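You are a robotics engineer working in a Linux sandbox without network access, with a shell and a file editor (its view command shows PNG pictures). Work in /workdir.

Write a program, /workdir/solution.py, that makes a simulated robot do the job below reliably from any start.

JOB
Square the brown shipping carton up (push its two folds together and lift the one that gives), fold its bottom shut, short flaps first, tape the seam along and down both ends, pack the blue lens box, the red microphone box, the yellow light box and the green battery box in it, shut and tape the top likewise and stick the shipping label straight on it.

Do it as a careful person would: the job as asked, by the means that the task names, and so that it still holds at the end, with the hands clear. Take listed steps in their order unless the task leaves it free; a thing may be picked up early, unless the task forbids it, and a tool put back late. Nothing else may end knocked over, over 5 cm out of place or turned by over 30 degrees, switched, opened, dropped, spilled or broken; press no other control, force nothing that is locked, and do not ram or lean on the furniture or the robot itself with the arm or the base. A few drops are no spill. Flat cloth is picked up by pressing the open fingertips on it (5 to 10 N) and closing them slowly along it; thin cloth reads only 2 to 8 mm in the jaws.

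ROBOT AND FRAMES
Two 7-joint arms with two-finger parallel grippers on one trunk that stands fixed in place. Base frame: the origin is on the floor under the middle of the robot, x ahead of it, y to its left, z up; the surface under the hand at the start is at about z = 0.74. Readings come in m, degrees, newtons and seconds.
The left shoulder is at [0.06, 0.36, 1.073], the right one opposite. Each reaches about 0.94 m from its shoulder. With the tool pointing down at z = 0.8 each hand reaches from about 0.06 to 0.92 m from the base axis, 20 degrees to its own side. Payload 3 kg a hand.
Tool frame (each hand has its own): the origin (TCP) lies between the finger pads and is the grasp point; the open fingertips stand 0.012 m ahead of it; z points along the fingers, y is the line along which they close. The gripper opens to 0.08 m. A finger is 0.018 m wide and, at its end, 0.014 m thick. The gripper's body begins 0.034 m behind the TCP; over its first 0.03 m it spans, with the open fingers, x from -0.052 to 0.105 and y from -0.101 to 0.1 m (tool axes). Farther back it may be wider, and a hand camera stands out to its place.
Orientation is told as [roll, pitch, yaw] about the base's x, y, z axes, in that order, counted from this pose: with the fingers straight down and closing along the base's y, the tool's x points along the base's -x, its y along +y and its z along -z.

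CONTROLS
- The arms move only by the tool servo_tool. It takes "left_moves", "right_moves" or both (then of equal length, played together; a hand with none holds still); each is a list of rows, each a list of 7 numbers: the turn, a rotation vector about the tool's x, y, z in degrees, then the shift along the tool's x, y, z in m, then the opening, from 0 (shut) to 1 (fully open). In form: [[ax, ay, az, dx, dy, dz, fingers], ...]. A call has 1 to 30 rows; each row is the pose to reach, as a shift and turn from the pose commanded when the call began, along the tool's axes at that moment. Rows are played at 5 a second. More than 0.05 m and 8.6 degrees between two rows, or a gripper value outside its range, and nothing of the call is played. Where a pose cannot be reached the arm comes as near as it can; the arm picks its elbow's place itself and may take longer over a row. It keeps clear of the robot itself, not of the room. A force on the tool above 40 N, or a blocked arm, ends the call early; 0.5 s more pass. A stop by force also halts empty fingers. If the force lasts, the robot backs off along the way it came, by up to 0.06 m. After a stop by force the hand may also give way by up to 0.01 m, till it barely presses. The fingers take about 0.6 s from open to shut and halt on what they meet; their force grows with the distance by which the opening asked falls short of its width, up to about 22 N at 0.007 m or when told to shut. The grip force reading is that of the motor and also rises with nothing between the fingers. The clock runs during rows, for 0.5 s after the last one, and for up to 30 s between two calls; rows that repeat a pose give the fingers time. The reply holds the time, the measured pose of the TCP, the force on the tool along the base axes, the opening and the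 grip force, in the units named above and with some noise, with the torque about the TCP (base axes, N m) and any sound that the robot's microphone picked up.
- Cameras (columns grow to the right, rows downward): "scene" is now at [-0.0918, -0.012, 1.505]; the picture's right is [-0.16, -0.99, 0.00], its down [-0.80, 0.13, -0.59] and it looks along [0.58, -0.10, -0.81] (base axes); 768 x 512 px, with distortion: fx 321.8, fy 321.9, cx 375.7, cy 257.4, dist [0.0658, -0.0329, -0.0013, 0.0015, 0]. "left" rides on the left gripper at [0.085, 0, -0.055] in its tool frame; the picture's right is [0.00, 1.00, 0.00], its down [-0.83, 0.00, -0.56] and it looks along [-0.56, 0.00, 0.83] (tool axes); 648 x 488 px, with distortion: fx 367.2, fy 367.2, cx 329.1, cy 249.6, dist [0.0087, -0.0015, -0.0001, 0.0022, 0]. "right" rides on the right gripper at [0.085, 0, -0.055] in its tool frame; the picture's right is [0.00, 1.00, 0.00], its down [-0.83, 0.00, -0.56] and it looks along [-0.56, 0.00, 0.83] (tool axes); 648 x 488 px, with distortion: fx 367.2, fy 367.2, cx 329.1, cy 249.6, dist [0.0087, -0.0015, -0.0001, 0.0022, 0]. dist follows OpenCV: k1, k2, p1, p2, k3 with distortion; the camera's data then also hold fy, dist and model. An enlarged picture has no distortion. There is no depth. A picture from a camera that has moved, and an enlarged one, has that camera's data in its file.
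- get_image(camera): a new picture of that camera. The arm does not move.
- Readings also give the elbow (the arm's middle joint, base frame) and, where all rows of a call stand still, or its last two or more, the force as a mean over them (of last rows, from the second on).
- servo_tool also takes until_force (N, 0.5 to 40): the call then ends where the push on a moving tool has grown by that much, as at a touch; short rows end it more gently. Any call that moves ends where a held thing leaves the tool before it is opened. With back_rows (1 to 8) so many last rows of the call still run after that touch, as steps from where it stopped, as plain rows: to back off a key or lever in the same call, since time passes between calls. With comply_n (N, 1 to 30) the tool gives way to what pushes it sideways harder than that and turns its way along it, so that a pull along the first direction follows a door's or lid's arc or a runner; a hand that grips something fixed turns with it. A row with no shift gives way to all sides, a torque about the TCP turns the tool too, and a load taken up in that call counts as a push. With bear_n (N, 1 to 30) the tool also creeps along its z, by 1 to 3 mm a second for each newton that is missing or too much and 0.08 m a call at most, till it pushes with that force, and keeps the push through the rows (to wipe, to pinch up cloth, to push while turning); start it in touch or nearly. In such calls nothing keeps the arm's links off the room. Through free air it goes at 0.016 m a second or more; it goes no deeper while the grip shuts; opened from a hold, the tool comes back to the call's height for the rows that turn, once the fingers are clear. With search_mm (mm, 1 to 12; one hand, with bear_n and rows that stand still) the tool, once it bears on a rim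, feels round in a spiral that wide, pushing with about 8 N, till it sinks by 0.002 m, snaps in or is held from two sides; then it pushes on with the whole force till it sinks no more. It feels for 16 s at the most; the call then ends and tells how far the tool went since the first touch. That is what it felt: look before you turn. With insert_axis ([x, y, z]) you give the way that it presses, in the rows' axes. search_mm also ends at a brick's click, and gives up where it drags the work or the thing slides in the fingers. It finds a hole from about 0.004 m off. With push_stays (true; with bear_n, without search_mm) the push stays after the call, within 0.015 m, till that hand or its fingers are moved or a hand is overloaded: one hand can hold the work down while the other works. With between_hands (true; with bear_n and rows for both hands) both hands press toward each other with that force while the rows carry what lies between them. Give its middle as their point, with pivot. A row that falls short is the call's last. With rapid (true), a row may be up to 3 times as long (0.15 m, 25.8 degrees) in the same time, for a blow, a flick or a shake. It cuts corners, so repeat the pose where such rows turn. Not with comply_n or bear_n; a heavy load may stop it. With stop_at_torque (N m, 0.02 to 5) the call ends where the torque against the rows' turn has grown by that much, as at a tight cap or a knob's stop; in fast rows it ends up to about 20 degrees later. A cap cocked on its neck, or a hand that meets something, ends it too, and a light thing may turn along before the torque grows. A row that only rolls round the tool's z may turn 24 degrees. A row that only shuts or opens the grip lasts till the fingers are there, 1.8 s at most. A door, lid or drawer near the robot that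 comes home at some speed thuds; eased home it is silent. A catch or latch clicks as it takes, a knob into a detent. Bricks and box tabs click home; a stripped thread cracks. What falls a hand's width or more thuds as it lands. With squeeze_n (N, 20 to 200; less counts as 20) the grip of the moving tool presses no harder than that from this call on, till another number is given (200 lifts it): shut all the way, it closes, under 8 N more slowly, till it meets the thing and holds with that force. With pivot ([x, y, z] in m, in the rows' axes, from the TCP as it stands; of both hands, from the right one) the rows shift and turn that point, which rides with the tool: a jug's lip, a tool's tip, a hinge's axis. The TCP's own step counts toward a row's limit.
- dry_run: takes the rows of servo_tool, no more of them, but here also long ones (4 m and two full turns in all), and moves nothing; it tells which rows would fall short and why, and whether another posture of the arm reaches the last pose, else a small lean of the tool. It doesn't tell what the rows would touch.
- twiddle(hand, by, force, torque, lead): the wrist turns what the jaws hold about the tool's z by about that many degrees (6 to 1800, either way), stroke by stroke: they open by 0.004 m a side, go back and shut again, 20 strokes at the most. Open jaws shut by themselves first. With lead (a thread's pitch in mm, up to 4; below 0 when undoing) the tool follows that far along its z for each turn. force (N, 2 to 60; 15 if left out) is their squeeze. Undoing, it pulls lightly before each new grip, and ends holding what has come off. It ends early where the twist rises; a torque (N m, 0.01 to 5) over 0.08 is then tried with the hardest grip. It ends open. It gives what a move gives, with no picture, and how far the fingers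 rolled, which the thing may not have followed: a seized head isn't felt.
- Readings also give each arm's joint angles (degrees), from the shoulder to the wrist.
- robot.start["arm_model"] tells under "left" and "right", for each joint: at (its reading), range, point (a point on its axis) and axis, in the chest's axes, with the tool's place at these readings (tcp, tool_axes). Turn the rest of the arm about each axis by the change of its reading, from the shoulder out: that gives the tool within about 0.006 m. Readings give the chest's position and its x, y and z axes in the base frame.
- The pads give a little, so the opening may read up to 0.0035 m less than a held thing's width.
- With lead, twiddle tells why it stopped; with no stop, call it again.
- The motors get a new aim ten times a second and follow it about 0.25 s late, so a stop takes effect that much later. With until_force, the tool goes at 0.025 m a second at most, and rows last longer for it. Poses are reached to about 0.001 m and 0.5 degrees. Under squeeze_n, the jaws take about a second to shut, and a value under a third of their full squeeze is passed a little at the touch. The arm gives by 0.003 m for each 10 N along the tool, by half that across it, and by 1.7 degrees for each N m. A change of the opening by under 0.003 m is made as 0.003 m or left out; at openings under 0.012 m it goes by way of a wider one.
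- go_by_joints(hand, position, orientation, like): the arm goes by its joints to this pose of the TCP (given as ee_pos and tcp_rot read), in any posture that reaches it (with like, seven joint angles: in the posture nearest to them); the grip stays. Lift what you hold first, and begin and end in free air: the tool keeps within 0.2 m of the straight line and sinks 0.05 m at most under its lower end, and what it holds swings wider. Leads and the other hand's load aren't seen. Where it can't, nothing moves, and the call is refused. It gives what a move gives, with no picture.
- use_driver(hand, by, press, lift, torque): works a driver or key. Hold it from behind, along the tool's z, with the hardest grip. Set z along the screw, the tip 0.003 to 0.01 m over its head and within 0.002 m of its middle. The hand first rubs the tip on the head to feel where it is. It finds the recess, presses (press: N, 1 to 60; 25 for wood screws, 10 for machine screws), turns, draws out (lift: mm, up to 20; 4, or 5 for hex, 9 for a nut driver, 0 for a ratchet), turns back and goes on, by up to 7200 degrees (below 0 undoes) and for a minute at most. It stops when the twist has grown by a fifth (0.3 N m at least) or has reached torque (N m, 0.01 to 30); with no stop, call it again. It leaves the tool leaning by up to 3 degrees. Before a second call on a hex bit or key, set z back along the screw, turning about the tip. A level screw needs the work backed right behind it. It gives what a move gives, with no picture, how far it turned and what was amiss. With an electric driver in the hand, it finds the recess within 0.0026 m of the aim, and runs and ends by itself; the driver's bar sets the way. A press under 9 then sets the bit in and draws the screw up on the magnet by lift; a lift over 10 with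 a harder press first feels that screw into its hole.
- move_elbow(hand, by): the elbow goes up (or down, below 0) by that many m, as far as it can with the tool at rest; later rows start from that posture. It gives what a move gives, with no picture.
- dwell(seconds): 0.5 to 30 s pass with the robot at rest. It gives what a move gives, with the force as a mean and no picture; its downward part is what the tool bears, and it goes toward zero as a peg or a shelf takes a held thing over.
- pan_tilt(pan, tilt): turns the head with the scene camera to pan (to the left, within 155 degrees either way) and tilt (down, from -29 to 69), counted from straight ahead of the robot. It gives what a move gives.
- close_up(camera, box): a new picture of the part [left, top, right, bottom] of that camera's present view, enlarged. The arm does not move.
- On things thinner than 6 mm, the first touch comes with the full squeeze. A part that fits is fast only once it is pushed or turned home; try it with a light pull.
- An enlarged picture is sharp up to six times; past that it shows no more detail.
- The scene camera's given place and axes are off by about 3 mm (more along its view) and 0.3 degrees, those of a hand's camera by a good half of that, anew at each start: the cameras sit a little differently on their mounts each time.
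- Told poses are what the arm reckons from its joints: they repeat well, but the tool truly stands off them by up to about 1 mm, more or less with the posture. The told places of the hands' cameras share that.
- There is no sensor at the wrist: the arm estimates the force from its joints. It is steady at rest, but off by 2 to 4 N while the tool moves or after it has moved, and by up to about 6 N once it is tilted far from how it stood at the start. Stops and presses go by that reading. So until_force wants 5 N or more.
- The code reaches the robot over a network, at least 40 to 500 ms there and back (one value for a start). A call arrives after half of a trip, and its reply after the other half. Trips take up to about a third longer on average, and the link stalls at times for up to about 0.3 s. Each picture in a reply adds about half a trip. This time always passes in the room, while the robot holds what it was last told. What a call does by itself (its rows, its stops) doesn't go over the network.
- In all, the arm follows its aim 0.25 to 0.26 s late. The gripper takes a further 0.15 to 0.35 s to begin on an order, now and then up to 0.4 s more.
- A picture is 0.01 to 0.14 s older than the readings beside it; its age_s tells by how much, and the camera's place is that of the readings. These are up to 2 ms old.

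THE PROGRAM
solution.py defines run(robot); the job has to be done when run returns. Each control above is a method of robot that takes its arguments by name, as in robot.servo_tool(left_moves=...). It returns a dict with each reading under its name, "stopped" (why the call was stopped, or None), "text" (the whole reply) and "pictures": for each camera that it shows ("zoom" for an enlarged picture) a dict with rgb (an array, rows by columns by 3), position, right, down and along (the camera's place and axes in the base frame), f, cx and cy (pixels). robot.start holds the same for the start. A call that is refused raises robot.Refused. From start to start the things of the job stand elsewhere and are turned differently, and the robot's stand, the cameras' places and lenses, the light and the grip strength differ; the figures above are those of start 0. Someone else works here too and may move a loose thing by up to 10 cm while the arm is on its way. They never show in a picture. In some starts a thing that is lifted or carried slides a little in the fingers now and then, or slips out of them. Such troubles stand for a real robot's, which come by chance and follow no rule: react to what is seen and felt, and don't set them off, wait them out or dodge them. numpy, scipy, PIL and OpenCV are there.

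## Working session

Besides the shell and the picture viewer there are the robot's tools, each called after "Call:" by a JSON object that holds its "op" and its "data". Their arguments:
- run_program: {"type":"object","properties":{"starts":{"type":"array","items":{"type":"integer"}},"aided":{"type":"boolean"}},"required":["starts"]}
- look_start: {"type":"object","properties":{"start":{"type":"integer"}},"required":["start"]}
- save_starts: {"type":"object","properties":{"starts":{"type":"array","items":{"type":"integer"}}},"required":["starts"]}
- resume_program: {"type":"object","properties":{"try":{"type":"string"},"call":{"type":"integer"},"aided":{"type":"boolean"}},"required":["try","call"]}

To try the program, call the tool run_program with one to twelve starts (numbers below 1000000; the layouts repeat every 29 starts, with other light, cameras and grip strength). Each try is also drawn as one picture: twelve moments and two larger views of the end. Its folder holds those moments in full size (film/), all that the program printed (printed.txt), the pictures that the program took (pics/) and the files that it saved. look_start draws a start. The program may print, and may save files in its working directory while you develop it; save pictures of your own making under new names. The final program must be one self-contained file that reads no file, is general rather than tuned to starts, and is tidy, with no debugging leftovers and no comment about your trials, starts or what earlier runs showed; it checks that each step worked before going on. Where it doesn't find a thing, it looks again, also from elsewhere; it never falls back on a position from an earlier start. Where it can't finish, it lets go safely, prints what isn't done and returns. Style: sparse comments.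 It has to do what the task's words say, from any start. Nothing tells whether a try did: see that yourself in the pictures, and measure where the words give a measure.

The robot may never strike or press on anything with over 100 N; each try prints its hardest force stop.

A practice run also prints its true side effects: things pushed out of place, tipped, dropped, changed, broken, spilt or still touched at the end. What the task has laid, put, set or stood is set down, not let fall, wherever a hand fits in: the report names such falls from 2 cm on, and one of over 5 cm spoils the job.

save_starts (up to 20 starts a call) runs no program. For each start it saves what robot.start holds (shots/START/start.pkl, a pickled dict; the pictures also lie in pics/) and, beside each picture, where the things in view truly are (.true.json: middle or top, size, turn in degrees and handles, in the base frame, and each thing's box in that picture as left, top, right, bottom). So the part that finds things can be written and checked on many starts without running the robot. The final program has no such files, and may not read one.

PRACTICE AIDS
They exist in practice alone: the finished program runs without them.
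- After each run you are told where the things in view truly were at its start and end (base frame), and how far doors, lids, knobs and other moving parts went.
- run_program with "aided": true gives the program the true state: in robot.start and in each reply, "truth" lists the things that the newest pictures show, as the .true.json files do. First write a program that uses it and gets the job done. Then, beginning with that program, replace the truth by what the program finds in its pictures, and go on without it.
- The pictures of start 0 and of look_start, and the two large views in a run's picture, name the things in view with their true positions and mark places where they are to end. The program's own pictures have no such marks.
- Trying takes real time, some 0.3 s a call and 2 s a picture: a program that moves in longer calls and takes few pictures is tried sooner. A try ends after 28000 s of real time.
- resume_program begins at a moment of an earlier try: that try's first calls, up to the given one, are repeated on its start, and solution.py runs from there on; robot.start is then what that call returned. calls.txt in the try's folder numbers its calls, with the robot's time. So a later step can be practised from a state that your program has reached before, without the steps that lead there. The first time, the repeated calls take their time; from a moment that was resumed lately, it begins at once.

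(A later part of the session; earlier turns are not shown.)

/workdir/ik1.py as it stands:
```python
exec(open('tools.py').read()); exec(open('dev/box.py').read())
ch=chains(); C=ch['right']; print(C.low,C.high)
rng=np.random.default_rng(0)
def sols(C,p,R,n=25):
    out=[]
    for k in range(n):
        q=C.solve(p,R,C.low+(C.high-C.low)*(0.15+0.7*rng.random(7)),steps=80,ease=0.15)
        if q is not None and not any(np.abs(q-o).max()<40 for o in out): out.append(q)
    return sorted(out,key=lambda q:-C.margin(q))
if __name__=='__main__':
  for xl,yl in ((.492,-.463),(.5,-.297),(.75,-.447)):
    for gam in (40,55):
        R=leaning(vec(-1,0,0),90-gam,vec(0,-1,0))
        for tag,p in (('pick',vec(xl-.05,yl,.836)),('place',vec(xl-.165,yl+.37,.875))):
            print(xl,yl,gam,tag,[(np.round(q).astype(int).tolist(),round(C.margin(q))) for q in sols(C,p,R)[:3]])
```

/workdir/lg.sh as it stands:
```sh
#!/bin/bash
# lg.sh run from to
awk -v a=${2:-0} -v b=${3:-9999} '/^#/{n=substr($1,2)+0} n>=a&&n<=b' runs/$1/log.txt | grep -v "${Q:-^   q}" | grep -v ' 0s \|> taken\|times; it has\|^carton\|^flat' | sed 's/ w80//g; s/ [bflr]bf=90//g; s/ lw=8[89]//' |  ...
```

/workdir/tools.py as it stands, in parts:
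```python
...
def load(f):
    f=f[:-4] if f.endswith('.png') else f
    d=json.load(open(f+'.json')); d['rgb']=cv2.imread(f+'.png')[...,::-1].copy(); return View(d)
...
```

```bash
cd /workdir && cat src/x_dbg.py; ls dev runs | head -120
```

```text
# ---- development only
import json, sys
np.set_printoptions(precision=4, suppress=True, linewidth=200)
LOG = open('log.txt', 'w'); LOOKS = open('looks.jsonl', 'w'); TR = {}; LASTPIC = []
def log(*a): print(*a, file=LOG, flush=True)
def short_name(n): return n.replace('brown shipping carton', 'C')
def summary(truth):
    out = []
    for t in truth:
        n = short_name(t['name'])
        if 'now' in t:
            if abs(t['now']) > 2.5 and n not in ('C back wall', 'C right wall'): out.append(''.join(w[0] for w in n.split()[1:]) + '=%.0f' % t['now'])
        elif 'centre' in t:
            o = TR.get(n)
            if o is None or np.linalg.norm(np.subtract(o['centre'], t['centre'])) > 0.0025 or abs(o['yaw'] - t['yaw']) > 1.5 or abs(o['tilt'] - t['tilt']) > 1.5:
                out.append('%s%s y%.0f t%.0f' % (n.split()[-2 if 'box' in n else -1], t['centre'], t['yaw'], t['tilt']))
            else: continue
        TR[n] = t
    return ' '.join(sorted(out))
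_take = Rig.take
def take(self, reply):
    r = _take(self, reply); self.reply = reply
    f = sys._getframe(1); names = []
    while f:
        if isinstance(f.f_locals.get('self'), Job): names.append('%s:%d' % (f.f_code.co_name, f.f_lineno))
        f = f.f_back
    s = '#%s %.0fs %s ' % (getattr(self.robot, '_n', '?'), reply.get('time', 0), names[0] if names else '')
    if 'pictures' in reply and reply['pictures']: LASTPIC.append((getattr(self.robot, '_n', 0), list(reply['pictures'])))
    for a in self.arms:
        q = np.array(reply.get(a.name + '_joint angles', [0] * 7)); m = np.minimum(q - [-164, -99, -164, 6, -164, -33, -209], [164, 99, 164, 174, 164, 179, 119] - q)
        s += '%s%s F%s w%.0f %s' % (a.name[0].upper(), np.round(a.at, 3).tolist(), np.round(a.force).astype(int).tolist(), a.width * 1000, 'q%d!%d ' % (m.argmin() + 1, m.min()) if m.min() < 10 else '')
    if not reply.get('pictures') or 'time' in reply:
        log(s.replace(', ', ','), summary(reply.get('truth') or []).replace(', ', ','))
        log('   q', *[np.round(reply[a.name + '_joint angles']).astype(int).tolist() + np.round(reply[a.name + '_elbow'], 2).tolist() for a in self.arms])
    else: summary(reply.get('truth') or [])
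    for l in reply.get('text', '').split('\n'):
        if l.strip() and not l.startswith(('left_', 'right_', 'time', 'chest', 'head', 'left joints', 'right joints', 'truth', 'stops so far')) and not reply.get('pictures'): log('   >', l[:260])
    return r
Rig.take = take
def T(rig, name):
    for t in rig.reply.get('truth') or []:
        if short_name(t['name']) == name: return t
    return TR.get(name)
def note(kind, guess, found, n):
    def js(s): return None if s is None else {k: (np.asarray(v).tolist()) for k, v in s.__dict__.items()}
    print(json.dumps({'kind': kind, 'guess': js(guess), 'true': js(found), 'pics': LASTPIC[-n:]}), file=LOOKS, flush=True)
class Truth:
    def __init__(self, rig): self.rig = rig; self.scene = View(rig.robot.start['pictures']['scene']) if 'scene' in (rig.robot.start.get('pictures') or {}) else rig.picture('scene')
    def three(self, at, r):
        self.rig.picture('left'); self.rig.picture('right'); self.rig.picture('scene', self.scene.frame(at, r))
    def t_flat(self):
        t = T(self.rig, 'C')
        if not t: t = T(self.rig, 'C inside'); t = dict(t, centre=vec(*t['top']) + 0.045 * heading(t['yaw'] + 90))
        y = t['yaw'] + 90
        return Spot(level(t['centre'], TABLE) - 0.08 * heading(y + 90), y)
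    def t_gun(self):
        t = T(self.rig, 'red tape gun'); y = t['yaw']
        return Spot(level(t['centre'], GUN_HEIGHT) - 0.0335 * heading(y) - 0.0176 * heading(y + 90), y)
    def t_label(self):
        t = T(self.rig, 'shipping label'); return Spot(vec(*t['centre']), t['yaw'] + 90)
    def t_item(self, item):
        t = T(self.rig, item.name); return Spot(vec(*t['centre']), wrapped(t['yaw'], 90))
    def t_box(self, guess):
        rig = self.rig; t = T(rig, 'C'); w = T(rig, 'C back wall')
        yaw = guess.yaw + wrapped(t['yaw'] - guess.yaw, 180); at = level((vec(*t['centre']) + vec(*w['centre'])) / 2, guess.at[2])
        end = 'bottom' if guess.at[2] > 0.9 else 'top'; flaps = list(guess.flaps); a, l = heading(yaw), heading(yaw + 90)
        for side in ('front', 'back', 'left', 'right'):
            f = T(rig, 'C %s %s flap' % (side, end))
            if f: d = vec(*f['pivot']) - at; flaps[(0 if d @ l > 0 else 1) if side in ('front', 'back') else (2 if d @ a > 0 else 3)] = f['now']
        return Box(at, yaw, tuple(flaps), w['now'] - 90)
    def survey(self):
        self.scene = self.rig.picture('scene'); lab = self.t_label()
        r = lab, self.t_gun(), self.t_flat(), {i.name: self.t_item(i) for i in ITEMS}
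        self.zoom = self.rig.picture('scene', self.scene.frame(lab.at + 0.41 * lab.left - 0.08 * UP, 0.36)); note('survey', None, lab, 2)
        return r
    def backstop(self, bench):
        xs, ys = np.arange(0.13, 0.36, 0.003), np.arange(-0.2, 0.2, 0.003)
        uv = self.zoom.pixels(bench.at + xs[:, None, None] * bench.ahead + ys[None, :, None] * bench.left).astype(np.float32)
        im = cv2.remap(self.zoom.rgb, uv[..., 0], uv[..., 1], cv2.INTER_LINEAR, borderMode=cv2.BORDER_REPLICATE).astype(float) + 3
        k = np.log(im[..., 0] / im[..., 2]); m = (k - np.median(k) > 0.4).sum(1) > 2
        first = np.argmin(m); m[:first] = False
        d = xs[np.argmax(m)] - 0.025 if m.any() else 0.3; log('backstop', d); return bench.at[0] + d
    def flat(self, g): self.three(g.at, 0.22); r = self.t_flat(); note('flat', g, r, 3); log('flat', r); return r
    def carton(self, g): self.three(g.at - 0.03 * UP, 0.22); r = self.t_box(g); note('carton', g, r, 3); log('carton', r); return r
    def gun(self, g): self.rig.picture('right'); r = self.t_gun(); note('gun', g, r, 1); self.rig.picture('scene'); return r
    def label(self, g): self.rig.picture('right'); r = self.t_label(); note('label', g, r, 1); self.rig.picture('scene'); return r
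    def item(self, item, g): self.rig.picture('left'); r = self.t_item(item); note(item.colour, g, r, 1); return r

CAM_AT, CAM_ALONG = vec(0.085, 0, -0.055), unit(vec(-0.562, 0, 0.827))
def view_pose(target, along, dist, y):
    along = unit(along); y = unit(np.asarray(y, float) - np.dot(y, along) * along)
    R = axes(along, y) @ axes(CAM_ALONG, vec(0, 1, 0)).T
    return np.asarray(target) - along * dist - R @ CAM_AT, R
def swing(rig, arm, p, R, like=None):
    rpy = Rotation.from_matrix(R @ DOWN_POSE).as_euler("xyz", degrees=True)
    rig.take(rig.robot.go_by_joints(hand=arm.name, position=[float(v) for v in p], orientation=[float(v) for v in rpy], **({} if like is None else {"like": [float(v) for v in like]}))); arm.sync()
dev:
box.py
cart.py
core.py
dbg.py
dbg2.txt
dry.py
e1.py
e10.py
e11.py
e12.py
e13.py
e14.py
e15.py
e16.py
e17.py
e18.py
e19.py
e2.py
e2_square.py
e3.py
e4.py
e5.py
e6.py
e7.py
e8.py
e9.py
gun.py
kin.py
tb.py
truth.py

runs:
003_start1
004_start0
005_start0
006_start0
007_start0
008_start0
009_start19
010_start25
011_start25
012_start25
013_start25
014_start25
015_start25
016_start25
017_start25
018_start25
019_start25
020_start25
021_start25
022_start25
023_start25
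024_start25
025_start25
026_start25
027_start25
028_start25
029_start25
030_start25
031_start25
032_start25
033_start25
034_start25
035_start25
036_start25
037_start25
038_start25
039_start30
039_start34
039_start35
040_start30
```

```bash
cd /workdir && cat dev/e19.py dev/truth.py dev/kin.py; cat sheet.py tools.py; ls runs/040_start30 runs/040_start30/pics; cat runs/040_start30/log.txt | head
```

```text
def run(robot):
    rig = Rig(robot); L, R = rig.arms
    p, Rm = view_pose(vec(0.4, 0.13, 0.97), (-0.45, 0.85, -0.15), 0.42, vec(-0.85, -0.45, 0))
    swing(rig, R, p, Rm); rig.picture('right')
    rig.picture('scene', [150, 60, 510, 300])
Eyes = Truth


class Chain:
    """Kinematics of one arm, from the model given at the start."""

    def __init__(self, model, chest, chest_axes):
        C = np.array(chest_axes, float).T
        self.q0 = np.array(model["at"], float)
        self.low, self.high = np.array(model["range"], float).T
        self.point = np.array(model["point"]) @ C.T + chest
        self.axis = np.array([unit(a) for a in model["axis"]]) @ C.T
        self.tcp = C @ np.array(model["tcp"]) + chest
        self.tool = Rotation.from_matrix(C @ np.array(model["tool_axes"]).T).as_matrix()

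    def forward(self, q):
        R, t = np.eye(3), np.zeros(3)
        points, spins = np.zeros((7, 3)), np.zeros((7, 3))
        steps = Rotation.from_rotvec(self.axis * np.radians(q - self.q0)[:, None]).as_matrix()
        for i in range(7):
            points[i], spins[i] = R @ self.point[i] + t, R @ self.axis[i]
            R = R @ steps[i]
            t = points[i] - R @ self.point[i]
        return R @ self.tcp + t, R @ self.tool, points, spins

    def solve(self, p, R, q, steps=60, ease=0.0):
        """Joint angles near q for a pose, or None; ease draws them toward the middle of their ranges."""
        q = np.array(q, float)
        middle, half = (self.low + self.high) / 2, (self.high - self.low) / 2
        for i in range(steps):
            at, rot, points, spins = self.forward(q)
            error = np.concatenate([p - at, 0.3 * np.radians(rotvec(R @ rot.T))])
            near = np.linalg.norm(error) < 3e-4
            if near and (not ease or i >= steps // 2):
                return q
            J = np.vstack([np.cross(spins, at - points).T, 0.3 * spins.T])
            inverse = J.T @ np.linalg.inv(J @ J.T + 1e-4 * np.eye(6))
            dq = inverse @ error
            if ease and i < steps // 2:
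                dq -= ease * (np.eye(7) - inverse @ J) @ ((q - middle) / half) ** 5
            q = np.clip(q + np.degrees(dq) * min(1.0, 0.4 / max(np.abs(dq).max(), 1e-9)), self.low + 1, self.high - 1)
        return None

    def margin(self, q):
        return float(np.minimum(q - self.low, self.high - q).min())
import sys,cv2,numpy as np,glob,os
# usage: sheet.py out cols width files...
out,cols,w=sys.argv[1],int(sys.argv[2]),int(sys.argv[3]); fs=sys.argv[4:]
h=w*3//4 if not all(cv2.imread(f).shape[1]==768 for f in fs) else w*2//3
ims=[]
for f in fs:
    im=cv2.imread(f); s=min(w/im.shape[1],h/im.shape[0]); im=cv2.resize(im,None,fx=s,fy=s,interpolation=cv2.INTER_AREA if s<1 else cv2.INTER_CUBIC)
    c=np.zeros((h,w,3),np.uint8); c[:im.shape[0],:im.shape[1]]=im[:h,:w]
    cv2.putText(c,os.path.basename(f)[:-4],(4,16),0,0.55,(0,0,255),2); ims.append(c)
while len(ims)%cols: ims.append(np.zeros_like(ims[0]))
cv2.imwrite(out,np.vstack([np.hstack(ims[i:i+cols]) for i in range(0,len(ims),cols)]))
import json,cv2,numpy as np,sys
exec(open('/workdir/dev/core.py').read())
np.set_printoptions(precision=4, suppress=True, linewidth=200)
def load(f):
    f=f[:-4] if f.endswith('.png') else f
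    d=json.load(open(f+'.json')); d['rgb']=cv2.imread(f+'.png')[...,::-1].copy(); return View(d)
def tri(*obs):
    A=np.zeros((3,3));b=np.zeros(3)
    for v,px in obs:
        d=unit(v.rays([px])[0]); M=np.eye(3)-np.outer(d,d); A+=M; b+=M@v.at
    p=np.linalg.solve(A,b); return p,[np.round(v.pixels(p)-px,1) for v,px in obs]
def ortho(v,o,ex,ey,xr,yr,res,grid=0.01):
    xs=np.arange(xr[0],xr[1],res); ys=np.arange(yr[1],yr[0],-res)
    P=np.asarray(o,float)+xs[None,:,None]*np.asarray(ex,float)+ys[:,None,None]*np.asarray(ey,float)
    im=v.sample(P)[...,::-1].copy(); ov=im.copy()
    if grid:
        for x in np.arange(np.ceil(xr[0]/grid)*grid,xr[1],grid):
            c=int(round((x-xr[0])/res)); cv2.line(ov,(c,0),(c,im.shape[0]),(0,255,255),1); cv2.putText(im,'%d'%round(x*1000),(c+2,12),0,0.38,(0,0,255),1)
        for y in np.arange(np.ceil(yr[0]/grid)*grid,yr[1],grid):
            c=int(round((yr[1]-y)/res)); cv2.line(ov,(0,c),(im.shape[1],c),(0,255,255),1); cv2.putText(im,'%d'%round(y*1000),(2,c-2),0,0.38,(0,0,255),1)
        im=cv2.addWeighted(im,0.75,ov,0.25,0)
    return im
exec(open('/workdir/dev/kin.py').read())
import pickle
def chains(i=0):
    d=pickle.load(open(f'/workdir/shots/{i}/start.pkl','rb'))
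    return {n:Chain(d['arm_model'][n],np.array(d['chest position']),d['chest axes']) for n in ('left','right')}
runs/040_start30:
calls.txt
film
film.png
log.txt
looks.jsonl
pics
printed.txt
solution.py

runs/040_start30/pics:
165_right.json
165_right.png
166_zoom.json
166_zoom.png
#1 262s  L[0.44,0.115,0.784] F[0,0,-2] w44 R[0.438,-0.077,1.033] F[0,1,1] w80  C[0.431,0.192,0.793] y0 t90 battery[0.358,0.399,0.758] y-5 t0 bbf=90 btf=-41 fbf=90 ftf=-42 gun[0.44,-0.174,0.779] y0 t0 label[0.5,-0.297,0.825] y-90 t0 lbf=90 lens[0.364,0.123,0.77] y-180 t0 light[0.375,0.489,0.759] y3 t0 lw=88 microphone[0.44,0.116,0.767] y-90 t1
   q [-95, -33, 136, 136, 11, 35, -56, 0.14, 0.14, 1.31] [26, -15, 7, 144, 28, 43, -76, 0.06, -0.35, 1.4]
   > the left forearm leant on something, up to 22 N
#2 264s  L[0.44,0.115,0.783] F[2,2,-1] w44 R[0.548,-0.15,1.059] F[0,0,1] w80  bbf=90 btf=-41 fbf=90 ftf=-42 lbf=90 lens[0.364,0.123,0.769] y180 t0 lw=88
   q [-96, -32, 137, 136, 10, 35, -55, 0.14, 0.15, 1.31] [-3, 7, 12, 116, 43, 79, -126, 0.18, -0.35, 1.38]
   > the left forearm leant on something, up to 20 N
```

```bash
cd /workdir && ./lg.sh 039_start30 0 9999 210
```

```text
#2 4s survey:302 L[0.45,0.401,1.15] F[0,0,0] R[0.45,-0.4,1.15] F[-1,0,1]  board[0.44,-0.235,0.745] y-90 t0 feeder[0.526,-0.297,0.787] y-90 t0 gun[0.44,-0.173,0.779] y0 t0
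backstop 0.17700000000000007
#5 7s square_up:342 L[0.425,0.299,0.98] F[0,1,-1] R[0.472,-0.078,0.98] F[2,-2,2]  
#9 10s slide_flat:323 L[0.434,0.225,0.788] F[1,3,0] R[0.463,-0.003,0.792] F[0,0,2]  
#10 11s slide_flat:324 L[0.435,0.224,0.762] F[-3,1,12] R[0.463,-0.004,0.765] F[-1,-1,8]  
#11 14s slide_flat:325 L[0.352,0.232,0.762] F[4,2,10] q4!9 R[0.352,0.003,0.765] F[4,-2,9]  C[0.353,0.198,0.742] y-90 t0
#12 15s slide_flat:326 L[0.35,0.232,0.788] F[0,0,0] q4!6 R[0.35,0.003,0.793] F[0,1,1]  
#13 17s square_up:342 L[0.349,0.308,0.98] F[-1,0,1] q4!3 R[0.35,-0.072,0.98] F[0,0,0]  
#17 22s square_up:350 L[0.353,0.326,0.783] F[1,1,0] w48 R[0.352,-0.087,0.79] F[1,0,3] w48  
#18 23s square_up:351 L[0.353,0.325,0.754] F[0,1,0] w48 R[0.353,-0.087,0.76] F[1,0,2] w48  
#19 24s square_up:352 L[0.353,0.316,0.756] F[3,32,3] w48 R[0.353,-0.079,0.759] F[0,-31,8] w48  
#20 27s square_up:353 L[0.352,0.315,0.774] F[2,31,1] w48 R[0.352,-0.08,0.756] F[1,-30,1] w48  C[0.352,0.198,0.752] y-90 t5 lw=6
#21 29s square_up:354 L[0.353,0.313,0.812] F[2,18,2] w48 q4!8 R[0.352,-0.076,0.759] F[0,-17,0] w48  C[0.352,0.198,0.771] y-90 t15 lw=17
#22 32s square_up:355 L[0.353,0.311,0.88] F[0,4,-1] w48 q4!4 R[0.353,-0.075,0.87] F[1,-5,-1] w48  C[0.353,0.195,0.839] y-90 t15 lw=33
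#23 34s stand_up:367 L[0.43,0.302,0.943] F[0,2,-1] w48 R[0.43,-0.076,0.942] F[-1,-3,1] w48  C[0.43,0.185,0.901] y-90 t19 lw=47
#24 37s stand_up:368 L[0.43,0.3,0.932] F[0,3,-1] w48 R[0.43,-0.074,0.932] F[2,-3,1] w48  C[0.429,0.184,0.897] y-90 t21 lw=49
#25 41s stand_up:369 L[0.422,0.296,0.94] F[1,3,-2] w48 R[0.422,-0.071,0.94] F[2,-2,1] w48  C[0.384,0.182,0.941] y-113 t90 lw=54
#26 45s stand_up:370 L[0.486,0.2,0.898] F[11,18,0] w48 R[0.402,0.034,0.898] F[-9,-20,2] w48  C[0.379,0.158,0.897] y-166 t90 lw=135
#27 47s stand_up:372 L[0.494,0.217,0.874] F[1,1,-1] w48 R[0.392,0.016,0.873] F[2,0,3] w48  C[0.388,0.17,0.871] y-163 t90 lw=121
#28 49s stand_up:373 L[0.521,0.268,0.873] F[2,1,2] w48 R[0.366,-0.035,0.873] F[1,0,2] w48  C[0.409,0.187,0.871] y-155 t90 lw=94
#29 51s stand_up:374 L[0.526,0.28,1.1] F[1,0,0] w48 R[0.36,-0.046,1.1] F[1,1,0] w48 q4!7  lw=94
#30 56s look:297 L[0.363,0.282,1.112] F[0,-1,-2] R[0.536,-0.056,1.112] F[0,-1,2]  lw=94
#34 59s fold_bottom:396 L[0.614,0.192,0.983] F[0,0,1] R[0.281,0.037,0.982] F[0,0,2]  lw=94
#35 65s fold_bottom:399 L[0.571,0.172,0.9] F[-5,-2,0] R[0.325,0.058,0.901] F[5,3,0]  C[0.414,0.19,0.871] y-155 t90 lbf=155 rbf=153
#36 67s fold_bottom:400 L[0.58,0.176,0.9] F[-7,-3,0] R[0.316,0.053,0.901] F[8,3,1]  C[0.414,0.19,0.875] y-155 t90 lbf=172 rbf=172
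#37 69s fold_bottom:401 L[0.55,0.163,0.928] F[0,0,1] R[0.345,0.067,0.928] F[0,1,0]  C[0.414,0.19,0.871] y-154 t90 lbf=93 rbf=92
#38 71s fold_bottom:402 L[0.601,0.186,1.088] F[-2,-1,1] R[0.294,0.044,1.087] F[-1,1,2]  lbf=93 rbf=92
#39 74s look:297 L[0.367,0.287,1.112] F[1,-1,-1] R[0.528,-0.058,1.112] F[0,0,0]  lbf=93 rbf=92
#43 76s fold_bottom:404 L[0.397,0.219,0.98] F[0,0,-1] R[0.499,0.012,0.979] F[0,2,1]  lbf=93 rbf=92
#44 80s fold_bottom:405 L[0.434,0.144,0.942] F[-3,2,3] R[0.463,0.087,0.942] F[3,-2,6]  bbf=86 fbf=87 lbf=93 rbf=92
#45 81s leave_flaps:412 L[0.418,0.174,0.995] F[-1,0,-3] R[0.477,0.056,0.995] F[1,1,1]  bbf=43 fbf=44 lbf=93 rbf=92
#46 83s look:297 L[0.364,0.287,1.112] F[1,1,-2] R[0.532,-0.056,1.112] F[1,0,1]  bbf=43 fbf=44 lbf=93 rbf=92
#50 86s take_by_walls:468 L[0.39,0.232,0.878] F[-1,1,-2] q4!6 R[0.504,-0.0,0.878] F[0,-1,3]  bbf=43 fbf=44 lbf=93 rbf=92
#51 87s take_by_walls:469 L[0.4,0.212,0.878] F[0,0,-2] q4!8 R[0.494,0.02,0.878] F[0,-2,2]  bbf=43 fbf=44 lbf=93 rbf=92
#52 88s take_by_walls:470 L[0.404,0.204,0.878] F[-4,10,0] R[0.492,0.027,0.878] F[5,-10,2]  bbf=43 fbf=44 lbf=93 rbf=92
#53 92s carry_to:476 L[0.438,0.211,0.893] F[0,10,-2] R[0.438,0.014,0.892] F[3,-12,3]  C[0.441,0.195,0.886] y-180 t90 bbf=43 fbf=44 lbf=93 rbf=92
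#54 93s carry_to:477 L[0.437,0.211,0.878] F[-1,11,-1] R[0.438,0.014,0.878] F[-2,-11,3]  C[0.441,0.195,0.872] y-180 t90 bbf=43 fbf=44 lbf=93 rbf=92
#55 94s carry_to:478 L[0.437,0.222,0.878] F[0,0,-1] R[0.438,0.004,0.878] F[1,0,1]  bbf=43 fbf=44 lbf=93 rbf=92
#56 97s carry_to:479 L[0.437,0.272,1.039] F[0,1,0] R[0.437,-0.046,1.039] F[1,-1,2]  bbf=43 fbf=44 lbf=93 rbf=92
#57 98s look:297 L[0.437,0.303,1.112] F[-1,0,0] R[0.437,-0.077,1.112] F[-1,-1,0]  bbf=43 fbf=44 lbf=93 rbf=92
#61 103s take_gun:502 L[0.437,0.303,1.112] F[0,1,0] R[0.407,-0.191,0.929] F[1,-1,2] w48  bbf=43 fbf=44 lbf=93 rbf=92
#64 105s take_gun:504 L[0.437,0.303,1.112] F[0,1,0] R[0.407,-0.191,0.83] F[1,1,2] w48  bbf=43 fbf=44 lbf=93 rbf=92
#65 106s take_gun:505 L[0.437,0.303,1.112] F[0,0,-1] R[0.407,-0.191,0.779] F[-1,0,3] w48  bbf=43 fbf=44 lbf=93 rbf=92
#66 109s take_gun:506 L[0.437,0.303,1.112] F[0,0,-1] R[0.407,-0.191,0.779] F[-2,0,3] w22  bbf=43 fbf=44 lbf=93 rbf=92
#67 110s take_gun:507 L[0.438,0.303,1.112] F[0,1,-2] R[0.406,-0.191,0.809] F[1,1,-3] w22  bbf=43 fbf=44 gun[0.439,-0.174,0.808] y0 t0 lbf=93 rbf=92
#68 112s take_gun:508 L[0.438,0.303,1.112] F[0,0,-1] R[0.406,-0.191,1.079] F[0,0,-3] w22  bbf=43 fbf=44 gun[0.439,-0.173,1.079] y0 t0 lbf=93 rbf=92
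#69 118s tape:529 L[0.373,0.263,1.091] F[0,-1,-2] w68 R[0.657,0.112,1.184] F[2,0,-4] w22  bbf=43 fbf=44 gun[0.664,0.113,1.148] y180 t90 lbf=93 rbf=92
#70 121s tape:530 L[0.374,0.113,1.002] F[0,1,-1] w68 R[0.656,0.113,1.184] F[1,-3,-2] w22  bbf=43 fbf=44 lbf=93 rbf=92
#71 123s tape:531 L[0.373,0.113,0.938] F[-1,-1,16] w67 R[0.656,0.113,1.184] F[2,-3,-3] w22  lbf=93 rbf=92
#72 126s tape:533 L[0.373,0.113,0.938] F[-1,0,16] w67 R[0.656,0.113,1.037] F[2,-1,-3] w22  gun[0.662,0.113,1.001] y180 t90 lbf=93 rbf=92
#73 128s tape:534 L[0.373,0.113,0.938] F[-1,1,17] w67 R[0.641,0.112,1.037] F[8,-1,-4] w22  gun[0.649,0.112,1.001] y179 t90 lbf=93 rbf=92
   > heard: rip
#74 132s tape:535 L[0.373,0.113,0.938] F[-1,1,17] w67 R[0.606,0.113,1.104] F[1,-1,-2] w22  gun[0.618,0.114,1.069] y180 t90 lbf=93 rbf=92
   > heard: rip, rip
#75 135s tape:536 L[0.373,0.113,0.938] F[-1,0,16] w67 R[0.509,0.113,1.11] F[1,-2,2] w22  gun[0.526,0.114,1.077] y81 t90 lbf=93 rbf=92
   > heard: snap, rip
#76 139s tape:537 L[0.438,0.202,0.974] F[0,0,0] R[0.509,0.113,1.11] F[1,0,1] w22  gun[0.526,0.114,1.077] y160 t90 lbf=93 rbf=92
#77 141s tape:539 L[0.437,0.183,0.938] F[-6,1,19] R[0.509,0.113,1.11] F[1,-2,0] w22  gun[0.526,0.113,1.077] y-179 t90 lbf=93 rbf=92
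#78 148s tape:540 L[0.437,0.182,0.938] F[-5,1,17] R[0.238,0.113,1.085] F[1,0,4] w22  gun[0.273,0.113,1.073] y0 t90 lbf=93 rbf=92
   > heard: rip, rip, rip, rip
#79 153s tape:541 L[0.438,0.182,0.938] F[-2,0,17] R[0.19,0.113,1.0] F[-2,-2,-1] w22 q5!8  gun[0.227,0.113,0.994] y0 t90 lbf=93 rbf=92
   > heard: rip
#80 155s tape:543 L[0.438,0.183,0.938] F[-2,0,16] R[0.228,0.113,1.027] F[-4,-2,-3] w22  gun[0.262,0.113,1.012] y0 t90 lbf=93 rbf=92
   > heard: snap
#81 158s tape:546 L[0.438,0.183,0.938] F[-2,0,17] R[0.257,0.112,1.158] F[0,0,-3] w22  gun[0.286,0.113,1.136] y0 t90 lbf=93 rbf=92
#82 160s tape:547 L[0.437,0.303,1.112] F[0,-1,1] R[0.256,0.113,1.158] F[1,0,-3] w22  lbf=93 rbf=92
#83 167s return_gun:512 L[0.437,0.303,1.112] F[-2,0,-1] R[0.406,-0.19,0.809] F[-1,0,-2] w22  gun[0.439,-0.173,0.809] y0 t0 lbf=93 rbf=92
#84 168s return_gun:513 L[0.437,0.303,1.112] F[-2,1,0] R[0.406,-0.19,0.779] F[1,1,-1] w22  gun[0.439,-0.173,0.779] y0 t0 lbf=93 rbf=92
#85 170s return_gun:514 L[0.437,0.303,1.112] F[-2,1,0] R[0.407,-0.191,0.779] F[0,0,3] w48  lbf=93 rbf=92
#86 172s return_gun:515 L[0.437,0.303,1.112] F[0,-1,0] R[0.407,-0.191,1.029] F[0,0,1] w48  lbf=93 rbf=92
#87 176s look:297 L[0.437,0.303,1.112] F[0,-1,-2] R[0.437,-0.078,1.112] F[0,1,1]  lbf=93 rbf=92
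#91 178s take_by_walls:468 L[0.438,0.24,0.878] F[0,1,0] R[0.438,-0.017,0.878] F[-1,-2,1]  lbf=93 rbf=92
#92 180s take_by_walls:469 L[0.438,0.218,0.878] F[-1,1,1] R[0.437,0.004,0.878] F[0,-2,2]  lbf=93 rbf=92
#93 181s take_by_walls:470 L[0.439,0.209,0.878] F[0,11,-1] R[0.44,0.012,0.878] F[0,-12,2]  lbf=93 rbf=92
#94 183s turn_over:485 L[0.439,0.209,0.951] F[0,12,-1] R[0.44,0.012,0.949] F[-2,-12,1]  C[0.442,0.193,0.945] y-180 t91 lbf=93 rbf=92
#95 185s turn_over:486 L[0.439,0.206,0.94] F[0,11,-3] R[0.439,0.015,0.94] F[0,-11,0]  lbf=93 rbf=92
#96 192s turn_over:487 L[0.439,0.207,0.94] F[0,11,-2] R[0.439,0.015,0.939] F[0,-14,2]  C[0.436,0.193,0.937] y0 t90 lbf=93
#97 193s turn_over:488 L[0.438,0.211,0.946] F[0,11,-1] R[0.439,0.014,0.946] F[0,-11,2]  lbf=92
#98 196s turn_over:489 L[0.438,0.211,0.823] F[-1,8,-1] R[0.439,0.014,0.822] F[0,-10,3]  C[0.435,0.195,0.814] y0 t90 lbf=92
#99 197s turn_over:490 L[0.438,0.211,0.802] F[-1,9,0] R[0.438,0.014,0.802] F[0,-10,3]  C[0.435,0.195,0.793] y0 t90 lbf=92
#100 199s turn_over:491 L[0.437,0.252,0.853] F[0,0,-2] R[0.437,-0.025,0.853] F[0,-2,1] 
#101 203s turn_over:492 L[0.438,0.312,1.026] F[-1,0,-1] R[0.437,-0.086,1.027] F[0,0,2] 
#102 206s look:297 L[0.437,0.303,1.033] F[0,1,-1] R[0.437,-0.077,1.034] F[0,-1,1] 
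#106 208s spread_flaps:418 L[0.438,0.176,0.985] F[0,1,0] R[0.438,0.05,0.985] F[0,0,1] 
#107 210s spread_flaps:419 L[0.438,0.176,0.906] F[0,1,0] R[0.437,0.049,0.905] F[1,-1,2] 
#108 212s spread_flaps:420 L[0.438,0.255,0.866] F[0,-2,2] R[0.438,-0.028,0.867] F[0,3,5]  C[0.432,0.192,0.792] y0 t90 btf=-83 ftf=-84
#109 214s spread_flaps:421 L[0.437,0.211,0.973] F[-1,1,-1] R[0.438,0.015,0.972] F[0,-1,0]  btf=-41 ftf=-42
#110 216s look:297 L[0.438,0.303,1.033] F[0,0,-2] R[0.437,-0.077,1.033] F[0,0,2]  btf=-41 ftf=-42
#114 220s take_item:571 L[0.509,0.487,0.908] F[0,0,1] R[0.437,-0.077,1.033] F[0,-1,1]  btf=-41 ftf=-42
#116 222s take_item:573 L[0.508,0.487,0.828] F[-1,0,2] R[0.438,-0.077,1.033] F[-2,1,1]  btf=-41 ftf=-42
#117 223s take_item:574 L[0.509,0.486,0.788] F[1,0,1] R[0.437,-0.077,1.033] F[-1,1,1]  btf=-41 ftf=-42
#118 225s take_item:575 L[0.509,0.487,0.788] F[1,0,1] w58 R[0.437,-0.077,1.033] F[-1,1,1]  btf=-41 ftf=-42
#119 227s take_item:576 L[0.508,0.487,0.988] F[-1,1,-1] w58 R[0.438,-0.076,1.033] F[1,-1,2]  btf=-41 ftf=-42 lens[0.507,0.488,0.966] y-86 t0
#120 230s put_in:587 L[0.435,0.122,0.984] F[0,1,-2] w58 R[0.438,-0.078,1.033] F[0,0,1]  btf=-41 ftf=-42 lens[0.435,0.123,0.961] y-180 t0
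#121 233s put_in:588 L[0.435,0.122,0.853] F[1,1,-1] w58 R[0.438,-0.077,1.033] F[-2,0,1]  btf=-41 ftf=-42 lens[0.436,0.123,0.831] y-180 t0
#122 236s put_in:589 L[0.395,0.122,0.801] F[0,0,1] w58 R[0.438,-0.077,1.033] F[1,0,2]  btf=-41 ftf=-42 lens[0.383,0.123,0.783] y180 t35
#123 238s put_in:590 L[0.395,0.122,0.801] F[-1,0,3] w70 R[0.438,-0.077,1.033] F[1,0,2]  btf=-41 ftf=-42 lens[0.377,0.123,0.78] y-180 t25
#124 243s put_in:591 L[0.435,0.122,0.984] F[1,1,1] w70 R[0.438,-0.078,1.033] F[0,0,2]  btf=-41 ftf=-42 lens[0.364,0.123,0.769] y-180 t0
#125 247s take_item:571 L[0.483,0.399,0.896] F[2,2,2] w64 R[0.437,-0.077,1.033] F[-1,0,1]  btf=-41 ftf=-42
#127 248s take_item:573 L[0.482,0.399,0.816] F[0,1,1] w64 R[0.438,-0.077,1.033] F[-2,-2,1]  btf=-41 ftf=-42
#128 249s take_item:574 L[0.483,0.399,0.777] F[1,0,2] w64 R[0.437,-0.077,1.033] F[-1,-1,1]  btf=-41 ftf=-42
#129 251s take_item:575 L[0.483,0.399,0.777] F[1,0,2] w44 R[0.438,-0.077,1.033] F[-1,-1,1]  btf=-41 ftf=-42
#130 254s take_item:576 L[0.482,0.399,0.976] F[2,1,0] w44 R[0.438,-0.077,1.034] F[0,0,2]  btf=-41 ftf=-42 microphone[0.482,0.399,0.959] y-2 t0
#131 256s put_in:587 L[0.439,0.116,0.983] F[0,-1,0] w44 R[0.438,-0.077,1.033] F[1,1,1]  btf=-41 ftf=-42 microphone[0.439,0.117,0.967] y-90 t0
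#132 259s put_in:588 L[0.44,0.116,0.853] F[2,0,0] w44 R[0.438,-0.077,1.033] F[1,1,0]  btf=-41 ftf=-42 microphone[0.44,0.117,0.836] y-90 t0
#133 262s put_in:589 L[0.44,0.115,0.784] F[0,0,-2] w44 R[0.437,-0.077,1.033] F[0,1,1]  btf=-41 ftf=-42 microphone[0.44,0.116,0.767] y-90 t1
   > the left forearm leant on something, up to 22 N
#134 264s put_in:590 L[0.44,0.115,0.783] F[1,0,2] w56 R[0.438,-0.077,1.033] F[0,0,1]  btf=-41 ftf=-42 lens[0.364,0.123,0.769] y179 t0 microphone[0.44,0.115,0.76] y-90 t0
   > the left forearm leant on something, up to 24 N
#135 267s put_in:591 L[0.44,0.116,0.984] F[0,1,0] w56 R[0.438,-0.077,1.033] F[0,-1,2]  btf=-41 ftf=-42
   > the left forearm leant on something, up to 8 N
#136 271s take_item:571 L[0.375,0.489,0.894] F[0,0,0] w71 R[0.438,-0.077,1.033] F[-1,0,0]  btf=-41 ftf=-42
#138 272s take_item:573 L[0.375,0.488,0.815] F[-1,0,0] w71 R[0.437,-0.077,1.033] F[-1,-1,2]  btf=-41 ftf=-42
#139 274s take_item:574 L[0.376,0.489,0.774] F[2,0,0] w71 R[0.438,-0.077,1.033] F[-2,-1,0]  btf=-41 ftf=-42
#140 276s take_item:575 L[0.376,0.489,0.774] F[1,1,0] w52 R[0.438,-0.077,1.033] F[-2,-1,0]  btf=-41 ftf=-42
#141 278s take_item:576 L[0.375,0.489,0.974] F[0,-1,-1] w52 R[0.438,-0.077,1.033] F[0,0,2]  btf=-41 ftf=-42 light[0.375,0.489,0.959] y3 t0
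#142 281s put_in:587 L[0.437,0.082,0.984] F[1,1,0] w52 R[0.438,-0.077,1.033] F[0,-1,1]  btf=-41 ftf=-42 light[0.438,0.083,0.968] y-90 t0
#143 283s put_in:588 L[0.437,0.082,0.853] F[0,0,-1] w52 R[0.438,-0.077,1.033] F[0,0,2]  btf=-41 light[0.437,0.083,0.838] y-90 t0
#144 286s put_in:589 L[0.437,0.082,0.812] F[0,0,-1] w52 R[0.438,-0.077,1.033] F[0,0,2]  btf=-41 light[0.437,0.083,0.797] y-90 t0
#145 288s put_in:590 L[0.437,0.082,0.812] F[0,0,0] w64 R[0.438,-0.077,1.033] F[0,0,2]  btf=-41 light[0.438,0.082,0.791] y-90 t0
#146 291s put_in:591 L[0.437,0.082,0.983] F[0,1,0] w64 R[0.438,-0.077,1.033] F[1,0,1]  btf=-41 ftf=-42
#147 295s take_item:571 L[0.358,0.399,0.893] F[1,0,0] q4!5 R[0.438,-0.077,1.033] F[-2,1,0]  btf=-41 ftf=-42
#149 296s take_item:573 L[0.358,0.4,0.812] F[0,1,1] q4!8 R[0.437,-0.076,1.034] F[-2,1,0]  btf=-41 ftf=-42
#150 297s take_item:574 L[0.359,0.399,0.772] F[1,1,0] R[0.438,-0.077,1.033] F[0,0,2]  btf=-41 ftf=-42
#151 299s take_item:575 L[0.359,0.399,0.772] F[1,1,0] w66 R[0.438,-0.077,1.033] F[0,-1,2]  btf=-41 ftf=-42
#152 301s take_item:576 L[0.358,0.399,0.972] F[1,0,-1] w66 q4!7 R[0.438,-0.077,1.033] F[0,1,0]  battery[0.358,0.4,0.958] y-5 t0 btf=-41 ftf=-42
#153 304s put_in:587 L[0.435,0.151,0.983] F[0,0,0] w66 R[0.438,-0.077,1.033] F[-1,-1,3]  battery[0.435,0.151,0.969] y0 t0 btf=-41 ftf=-42
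#154 306s put_in:588 L[0.435,0.151,0.853] F[0,1,0] w66 R[0.438,-0.077,1.033] F[-1,0,2]  battery[0.435,0.152,0.839] y0 t0 ftf=-42
#155 308s put_in:589 L[0.435,0.151,0.81] F[1,1,1] w66 R[0.438,-0.077,1.033] F[-1,0,2]  battery[0.435,0.151,0.797] y0 t0 ftf=-42
#156 310s put_in:590 L[0.435,0.151,0.81] F[1,1,2] w78 R[0.438,-0.077,1.033] F[-1,0,2]  battery[0.435,0.152,0.79] y0 t0 ftf=-42
#157 313s put_in:591 L[0.435,0.151,0.984] F[1,0,0] w78 R[0.438,-0.077,1.033] F[-2,0,2]  btf=-41 ftf=-42
#158 315s look:297 L[0.436,0.3,1.033] F[1,0,0] w78 R[0.435,-0.08,1.033] F[1,0,0]  btf=-41 ftf=-42
#162 319s fold_top:439 L[0.302,0.111,0.981] F[2,-1,-1] w78 R[0.57,0.107,0.981] F[-2,0,2]  btf=-41 ftf=-42 leaflet[0.784,0.087,0.873] y-70 t0
#163 320s fold_top:440 L[0.302,0.112,0.901] F[1,1,0] w78 q4!9 R[0.57,0.107,0.902] F[0,-1,0]  btf=-41 ftf=-42
#164 324s fold_top:442 L[0.361,0.11,0.843] F[6,0,2] q7!2 R[0.509,0.108,0.843] F[-6,0,5]  C[0.437,0.191,0.792] y-3 t90 battery[0.437,0.152,0.79] y-3 t0 ftf=-42 lens[0.365,0.126,0.769] y176 t0 light[0.437,0.083,0
#165 326s fold_top:443 L[0.342,0.111,0.982] F[1,0,0] R[0.529,0.107,0.982] F[-1,0,1]  btf=-41 ftf=-42 ltf=56 rtf=56
#166 329s fold_top:445 L[0.436,0.15,0.948] F[-1,2,1] R[0.432,-0.081,1.003] F[1,1,3]  btf=-41 ftf=-42 ltf=56 rtf=56
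#167 332s fold_top:446 L[0.437,0.152,0.853] F[0,5,12] R[0.432,-0.081,1.003] F[0,0,1]  C[0.437,0.186,0.792] y-3 t90 battery[0.437,0.147,0.79] y-3 t0 ftf=-48 lens[0.364,0.122,0.769] y176 t0 light[0.436,0.079,0.79
#168 334s fold_top:447 L[0.437,0.152,0.853] F[0,4,11] R[0.434,-0.035,0.872] F[0,-2,1]  btf=-41 ftf=-48 ltf=91 rtf=91
#169 337s fold_top:447 L[0.437,0.152,0.853] F[-1,6,11] R[0.436,0.063,0.892] F[0,-8,2]  btf=54 ftf=-48 ltf=91 rtf=91
#170 339s fold_top:448 L[0.436,0.17,0.939] F[0,0,-2] R[0.436,0.064,0.893] F[-1,-5,5]  btf=53 ftf=-42 ltf=86 rtf=89
#171 342s fold_top:449 L[0.438,0.252,0.873] F[-1,0,-1] R[0.436,0.064,0.892] F[1,-3,6]  btf=53 ftf=-42 ltf=86 rtf=89
#172 345s fold_top:449 L[0.437,0.155,0.891] F[2,6,1] R[0.436,0.063,0.892] F[-1,-5,4]  C[0.435,0.186,0.792] y-1 t90 battery[0.437,0.147,0.79] y-1 t0 btf=54 ftf=47 lens[0.364,0.118,0.769] y177 t0 light[0.439,0.07
#173 346s fold_top:450 L[0.436,0.14,0.862] F[0,4,3] R[0.436,0.078,0.862] F[2,-4,6]  btf=87 ftf=87 ltf=90 rtf=90
#174 348s leave_flaps:412 L[0.437,0.175,0.916] F[1,0,0] R[0.434,0.043,0.916] F[0,1,0]  btf=43 ftf=43 ltf=88 rtf=88
#175 350s look:297 L[0.439,0.299,1.034] F[1,0,0] R[0.432,-0.082,1.033] F[-1,-1,1]  btf=43 ftf=43 ltf=88 rtf=88
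#179 354s take_gun:502 L[0.439,0.299,1.034] F[-2,0,0] R[0.406,-0.191,0.929] F[0,2,2] w48  btf=43 ftf=43 ltf=88 rtf=88
#182 356s take_gun:504 L[0.439,0.299,1.034] F[1,0,-1] R[0.406,-0.192,0.829] F[-1,1,2] w48  btf=43 ftf=43 ltf=88 rtf=88
#183 357s take_gun:505 L[0.439,0.299,1.034] F[1,0,-1] R[0.407,-0.192,0.779] F[1,0,2] w48  btf=43 ftf=43 ltf=88 rtf=88
#184 359s take_gun:506 L[0.439,0.299,1.034] F[1,0,-1] R[0.407,-0.192,0.779] F[1,-1,2] w22  btf=43 ftf=43 ltf=88 rtf=88
#185 360s take_gun:507 L[0.439,0.299,1.034] F[0,0,1] R[0.406,-0.192,0.809] F[-1,0,-2] w22  btf=43 ftf=43 gun[0.439,-0.175,0.808] y0 t0 ltf=88 rtf=88
#186 363s take_gun:508 L[0.439,0.299,1.033] F[0,0,0] R[0.406,-0.191,1.079] F[-1,0,-4] w22  btf=43 ftf=43 gun[0.439,-0.174,1.079] y0 t0 ltf=88 rtf=88
#187 369s tape:529 L[0.373,0.256,1.012] F[1,1,-1] w68 q4!3 R[0.654,0.1,1.104] F[1,-1,-3] w22  btf=43 ftf=43 gun[0.661,0.1,1.068] y177 t91 ltf=88 rtf=88
#188 371s tape:530 L[0.371,0.105,0.923] F[1,0,0] w68 R[0.654,0.101,1.105] F[-1,0,-3] w22  btf=43 ftf=43 gun[0.66,0.101,1.069] y179 t90 ltf=88 rtf=88
#189 373s tape:531 L[0.371,0.104,0.861] F[0,2,8] w68 R[0.654,0.1,1.105] F[1,-1,-2] w22  btf=87 ftf=88 ltf=90 rtf=90
   > stopped in row 9 (left hand): the force on the tool passed its limit at 40 N (the readings are from after the stop); the commanded pose is now the measured one
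```

```bash
cd /workdir && python3 sheet.py v/a.png 2 700 runs/040_start30/pics/165_right.png runs/040_start30/pics/166_zoom.png
```

```text
(no output)
```

View /workdir/v/a.png

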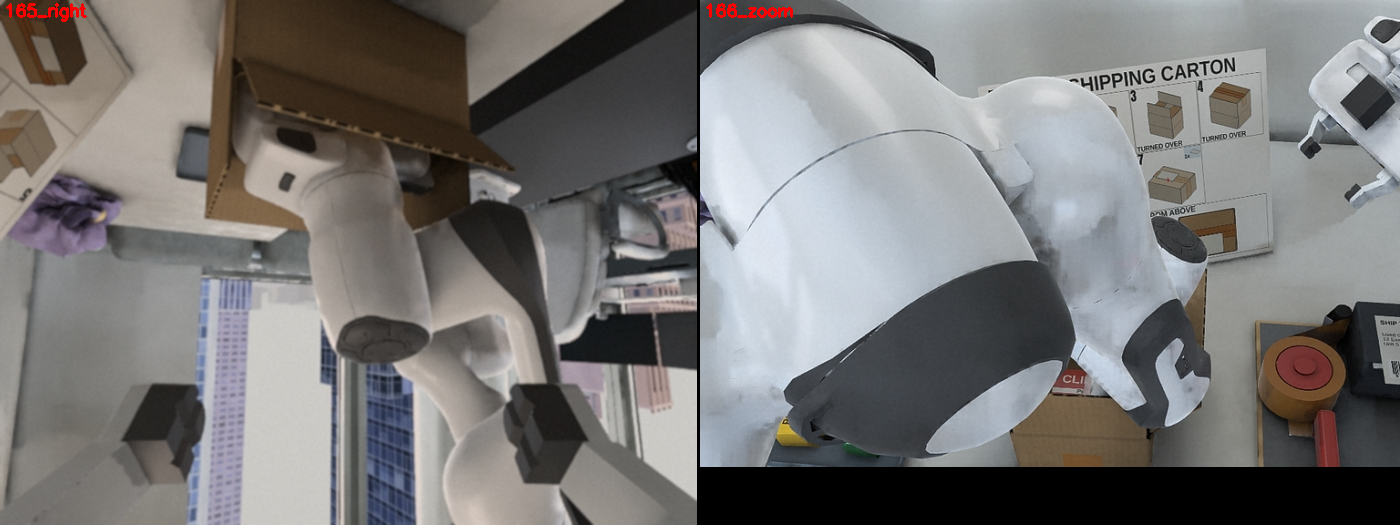

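```bash
cd /workdir && grep -c '^   q' runs/039*/log.txt; head -c 1500 runs/039_start30/calls.txt; echo; cat ik3.py; python3 - <<'E'
import pickle,numpy as np
d=pickle.load(open('shots/0/start.pkl','rb'))
print(d.keys())
for n in ('left','right'):
    for k,v in d['arm_model'][n].items(): print(n,k,np.round(np.array(v,float),3).tolist())
E
```

```text
runs/039_start30/log.txt:0
runs/039_start34/log.txt:0
runs/039_start35/log.txt:0
1 3.8 s servo_tool
2 3.9 s get_image
3 4.0 s close_up
4 6.9 s servo_tool
5 7.0 s get_image
6 7.2 s get_image
7 7.4 s close_up
8 9.6 s servo_tool
9 11.4 s servo_tool
10 14.0 s servo_tool
11 15.1 s servo_tool
12 17.3 s servo_tool
13 17.4 s get_image
14 17.6 s get_image
15 17.8 s close_up
16 21.6 s servo_tool
17 22.8 s servo_tool
18 24.4 s servo_tool
19 27.1 s servo_tool
20 29.3 s servo_tool
21 31.7 s servo_tool
22 34.5 s servo_tool
23 37.1 s servo_tool
24 40.8 s servo_tool
25 45.0 s servo_tool
26 47.0 s servo_tool
27 49.3 s servo_tool
28 51.3 s servo_tool
29 55.7 s servo_tool
30 55.8 s get_image
31 56.0 s get_image
32 56.1 s close_up
33 59.0 s servo_tool
34 65.4 s servo_tool
35 67.0 s servo_tool
36 69.2 s servo_tool
37 71.4 s servo_tool
38 73.6 s servo_tool
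39 73.8 s get_image
40 73.9 s get_image
41 74.1 s close_up
42 75.8 s servo_tool
43 79.6 s servo_tool
44 81.2 s servo_tool
45 83.0 s servo_tool
46 83.1 s get_image
47 83.3 s get_image
48 83.4 s close_up
49 85.7 s servo_tool
50 86.7 s servo_tool
51 88.5 s servo_tool
52 92.0 s servo_tool
53 93.4 s servo_tool
54 94.4 s servo_tool
55 96.7 s servo_tool
56 98.5 s servo_tool
57 98.6 s get_image
58 98.8 s get_image
59 99.0 s close_up
60 103.2 s servo_tool
61 103.3 s get_image
62 103.5 s get_image
63 104.8 s servo_tool
64 106.4 s servo_tool
65 108.6 s servo_tool
66 109.8 s servo_tool
67 112.2 s servo_tool
68 118.1 s servo_tool
69 120.6 s servo_tool
70 123.0 s servo_tool
71 125.8 s servo_tool
72 127.7 s servo_tool
73 131.7 s servo_tool
exec(open('ik1.py').read().split("if __name__")[0])
from multiprocessing import Pool
class A: pass
class RG: left='left'; right='right'
rig=RG()
def short(b,out,cam,al,r,tilt):
    a=math.radians(al); R=leaning(out,tilt,cam)
    along,face=UP*math.cos(a)-out*math.sin(a), out*math.cos(a)+UP*math.sin(a)
    return b.c+out*.11+r*along+.012*face-R@vec(0,-.047*np.sign(R[:,1]@out),.005),R
def f(a):
    xc,yc,yaw=a; b=Box((xc,yc),yaw,HIGH_RIM); s='%.3f %.2f %d: '%a
    P=[('right',short(b,b.t,-b.n,-5,.06,0)),('right',short(b,b.t,-b.n,90,.04,28)),('left',short(b,-b.t,b.n,90,.04,28)),
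       ('left',on_flap(b,b.n,True,-10,.06,15)),('left',on_flap(b,b.n,True,88,.055,35)),('right',on_flap(b,-b.n,True,-10,.06,15)),('right',on_flap(b,-b.n,True,88,.055,35)),
       ('left',clasp(rig,b,.868,-.02)['left']),('right',clasp(rig,b,.868,-.02)['right'])]
    for n,p in P:
        C=ch[n]; q=[q for q in sols(C,p[0],p[1],10) if abs(q[0])<120 and abs(q[2])<140]
        s+='%3d(q%d) '%((C.margin(q[0]),1+np.argmin(np.minimum(q[0]-C.low,C.high-q[0]))) if q else (-1,0))
    return s
with Pool(2) as P:
    for s in P.map(f,[(x,y,yaw) for x in (.425,.45) for y in (-.095,0,.11) for yaw in (205,220,235)]+[(.57,0,215)]): print(s)
dict_keys(['stopped', 'text', 'time', 'left_ee_pos', 'left_tcp_rot', 'left_wrist_force', 'left_ft_torque', 'left_gripper_width', 'left_gripper_force', 'left_joint angles', 'left_elbow', 'right_ee_pos', 'right_tcp_rot', 'right_wrist_force', 'right_ft_torque', 'right_gripper_width', 'right_gripper_force', 'right_joint angles', 'right_elbow', 'chest position', 'chest axes', 'head pan, tilt', 'pictures', 'arm_model'])
left at [3.44, -1.65, 0.59, 124.11, 0.04, 57.56, 4.06]
left range [[-164.0, 164.0], [-99.0, 99.0], [-164.0, 164.0], [6.0, 174.0], [-164.0, 164.0], [-33.0, 179.0], [-209.0, 119.0]]
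left point [[0.06, 0.36, 0.0], [0.06, 0.36, 0.0], [0.051, 0.36, 0.316], [0.133, 0.355, 0.318], [0.501, 0.329, 0.182], [0.501, 0.329, 0.182], [0.588, 0.323, 0.075]]
left axis [[0.0, 0.0, -1.0], [0.06, 0.998, 0.0], [0.029, -0.002, -1.0], [0.07, 0.998, 0.0], [-0.842, 0.059, 0.537], [0.07, 0.998, -0.0], [0.0, 0.0, 1.0]]
left slides [0.0, 0.0, 0.0, 0.0, 0.0, 0.0, 0.0]
left tcp [0.588, 0.323, -0.025]
left tool_axes [[-1.0, -0.001, 0.0], [-0.001, 1.0, -0.0], [-0.0, -0.0, -1.0]]
right at [28.7, -1.12, 5.88, 131.55, 0.09, 49.58, 34.44]
right range [[-164.0, 164.0], [-99.0, 99.0], [-164.0, 164.0], [6.0, 174.0], [-164.0, 164.0], [-33.0, 179.0], [-209.0, 119.0]]
right point [[0.06, -0.36, 0.0], [0.06, -0.36, 0.0], [0.055, -0.363, 0.316], [0.122, -0.316, 0.318], [0.407, -0.12, 0.131], [0.407, -0.12, 0.131], [0.48, -0.07, 0.024]]
right axis [[0.0, 0.0, 1.0], [-0.48, 0.877, 0.0], [-0.017, -0.009, 1.0], [-0.568, 0.823, -0.002], [0.628, 0.431, -0.648], [-0.567, 0.824, -0.001], [0.0, -0.001, -1.0]]
right slides [0.0, 0.0, 0.0, 0.0, 0.0, 0.0, 0.0]
right tcp [0.48, -0.07, -0.076]
right tool_axes [[-1.0, -0.001, -0.0], [-0.001, 1.0, -0.001], [0.0, -0.001, -1.0]]
```

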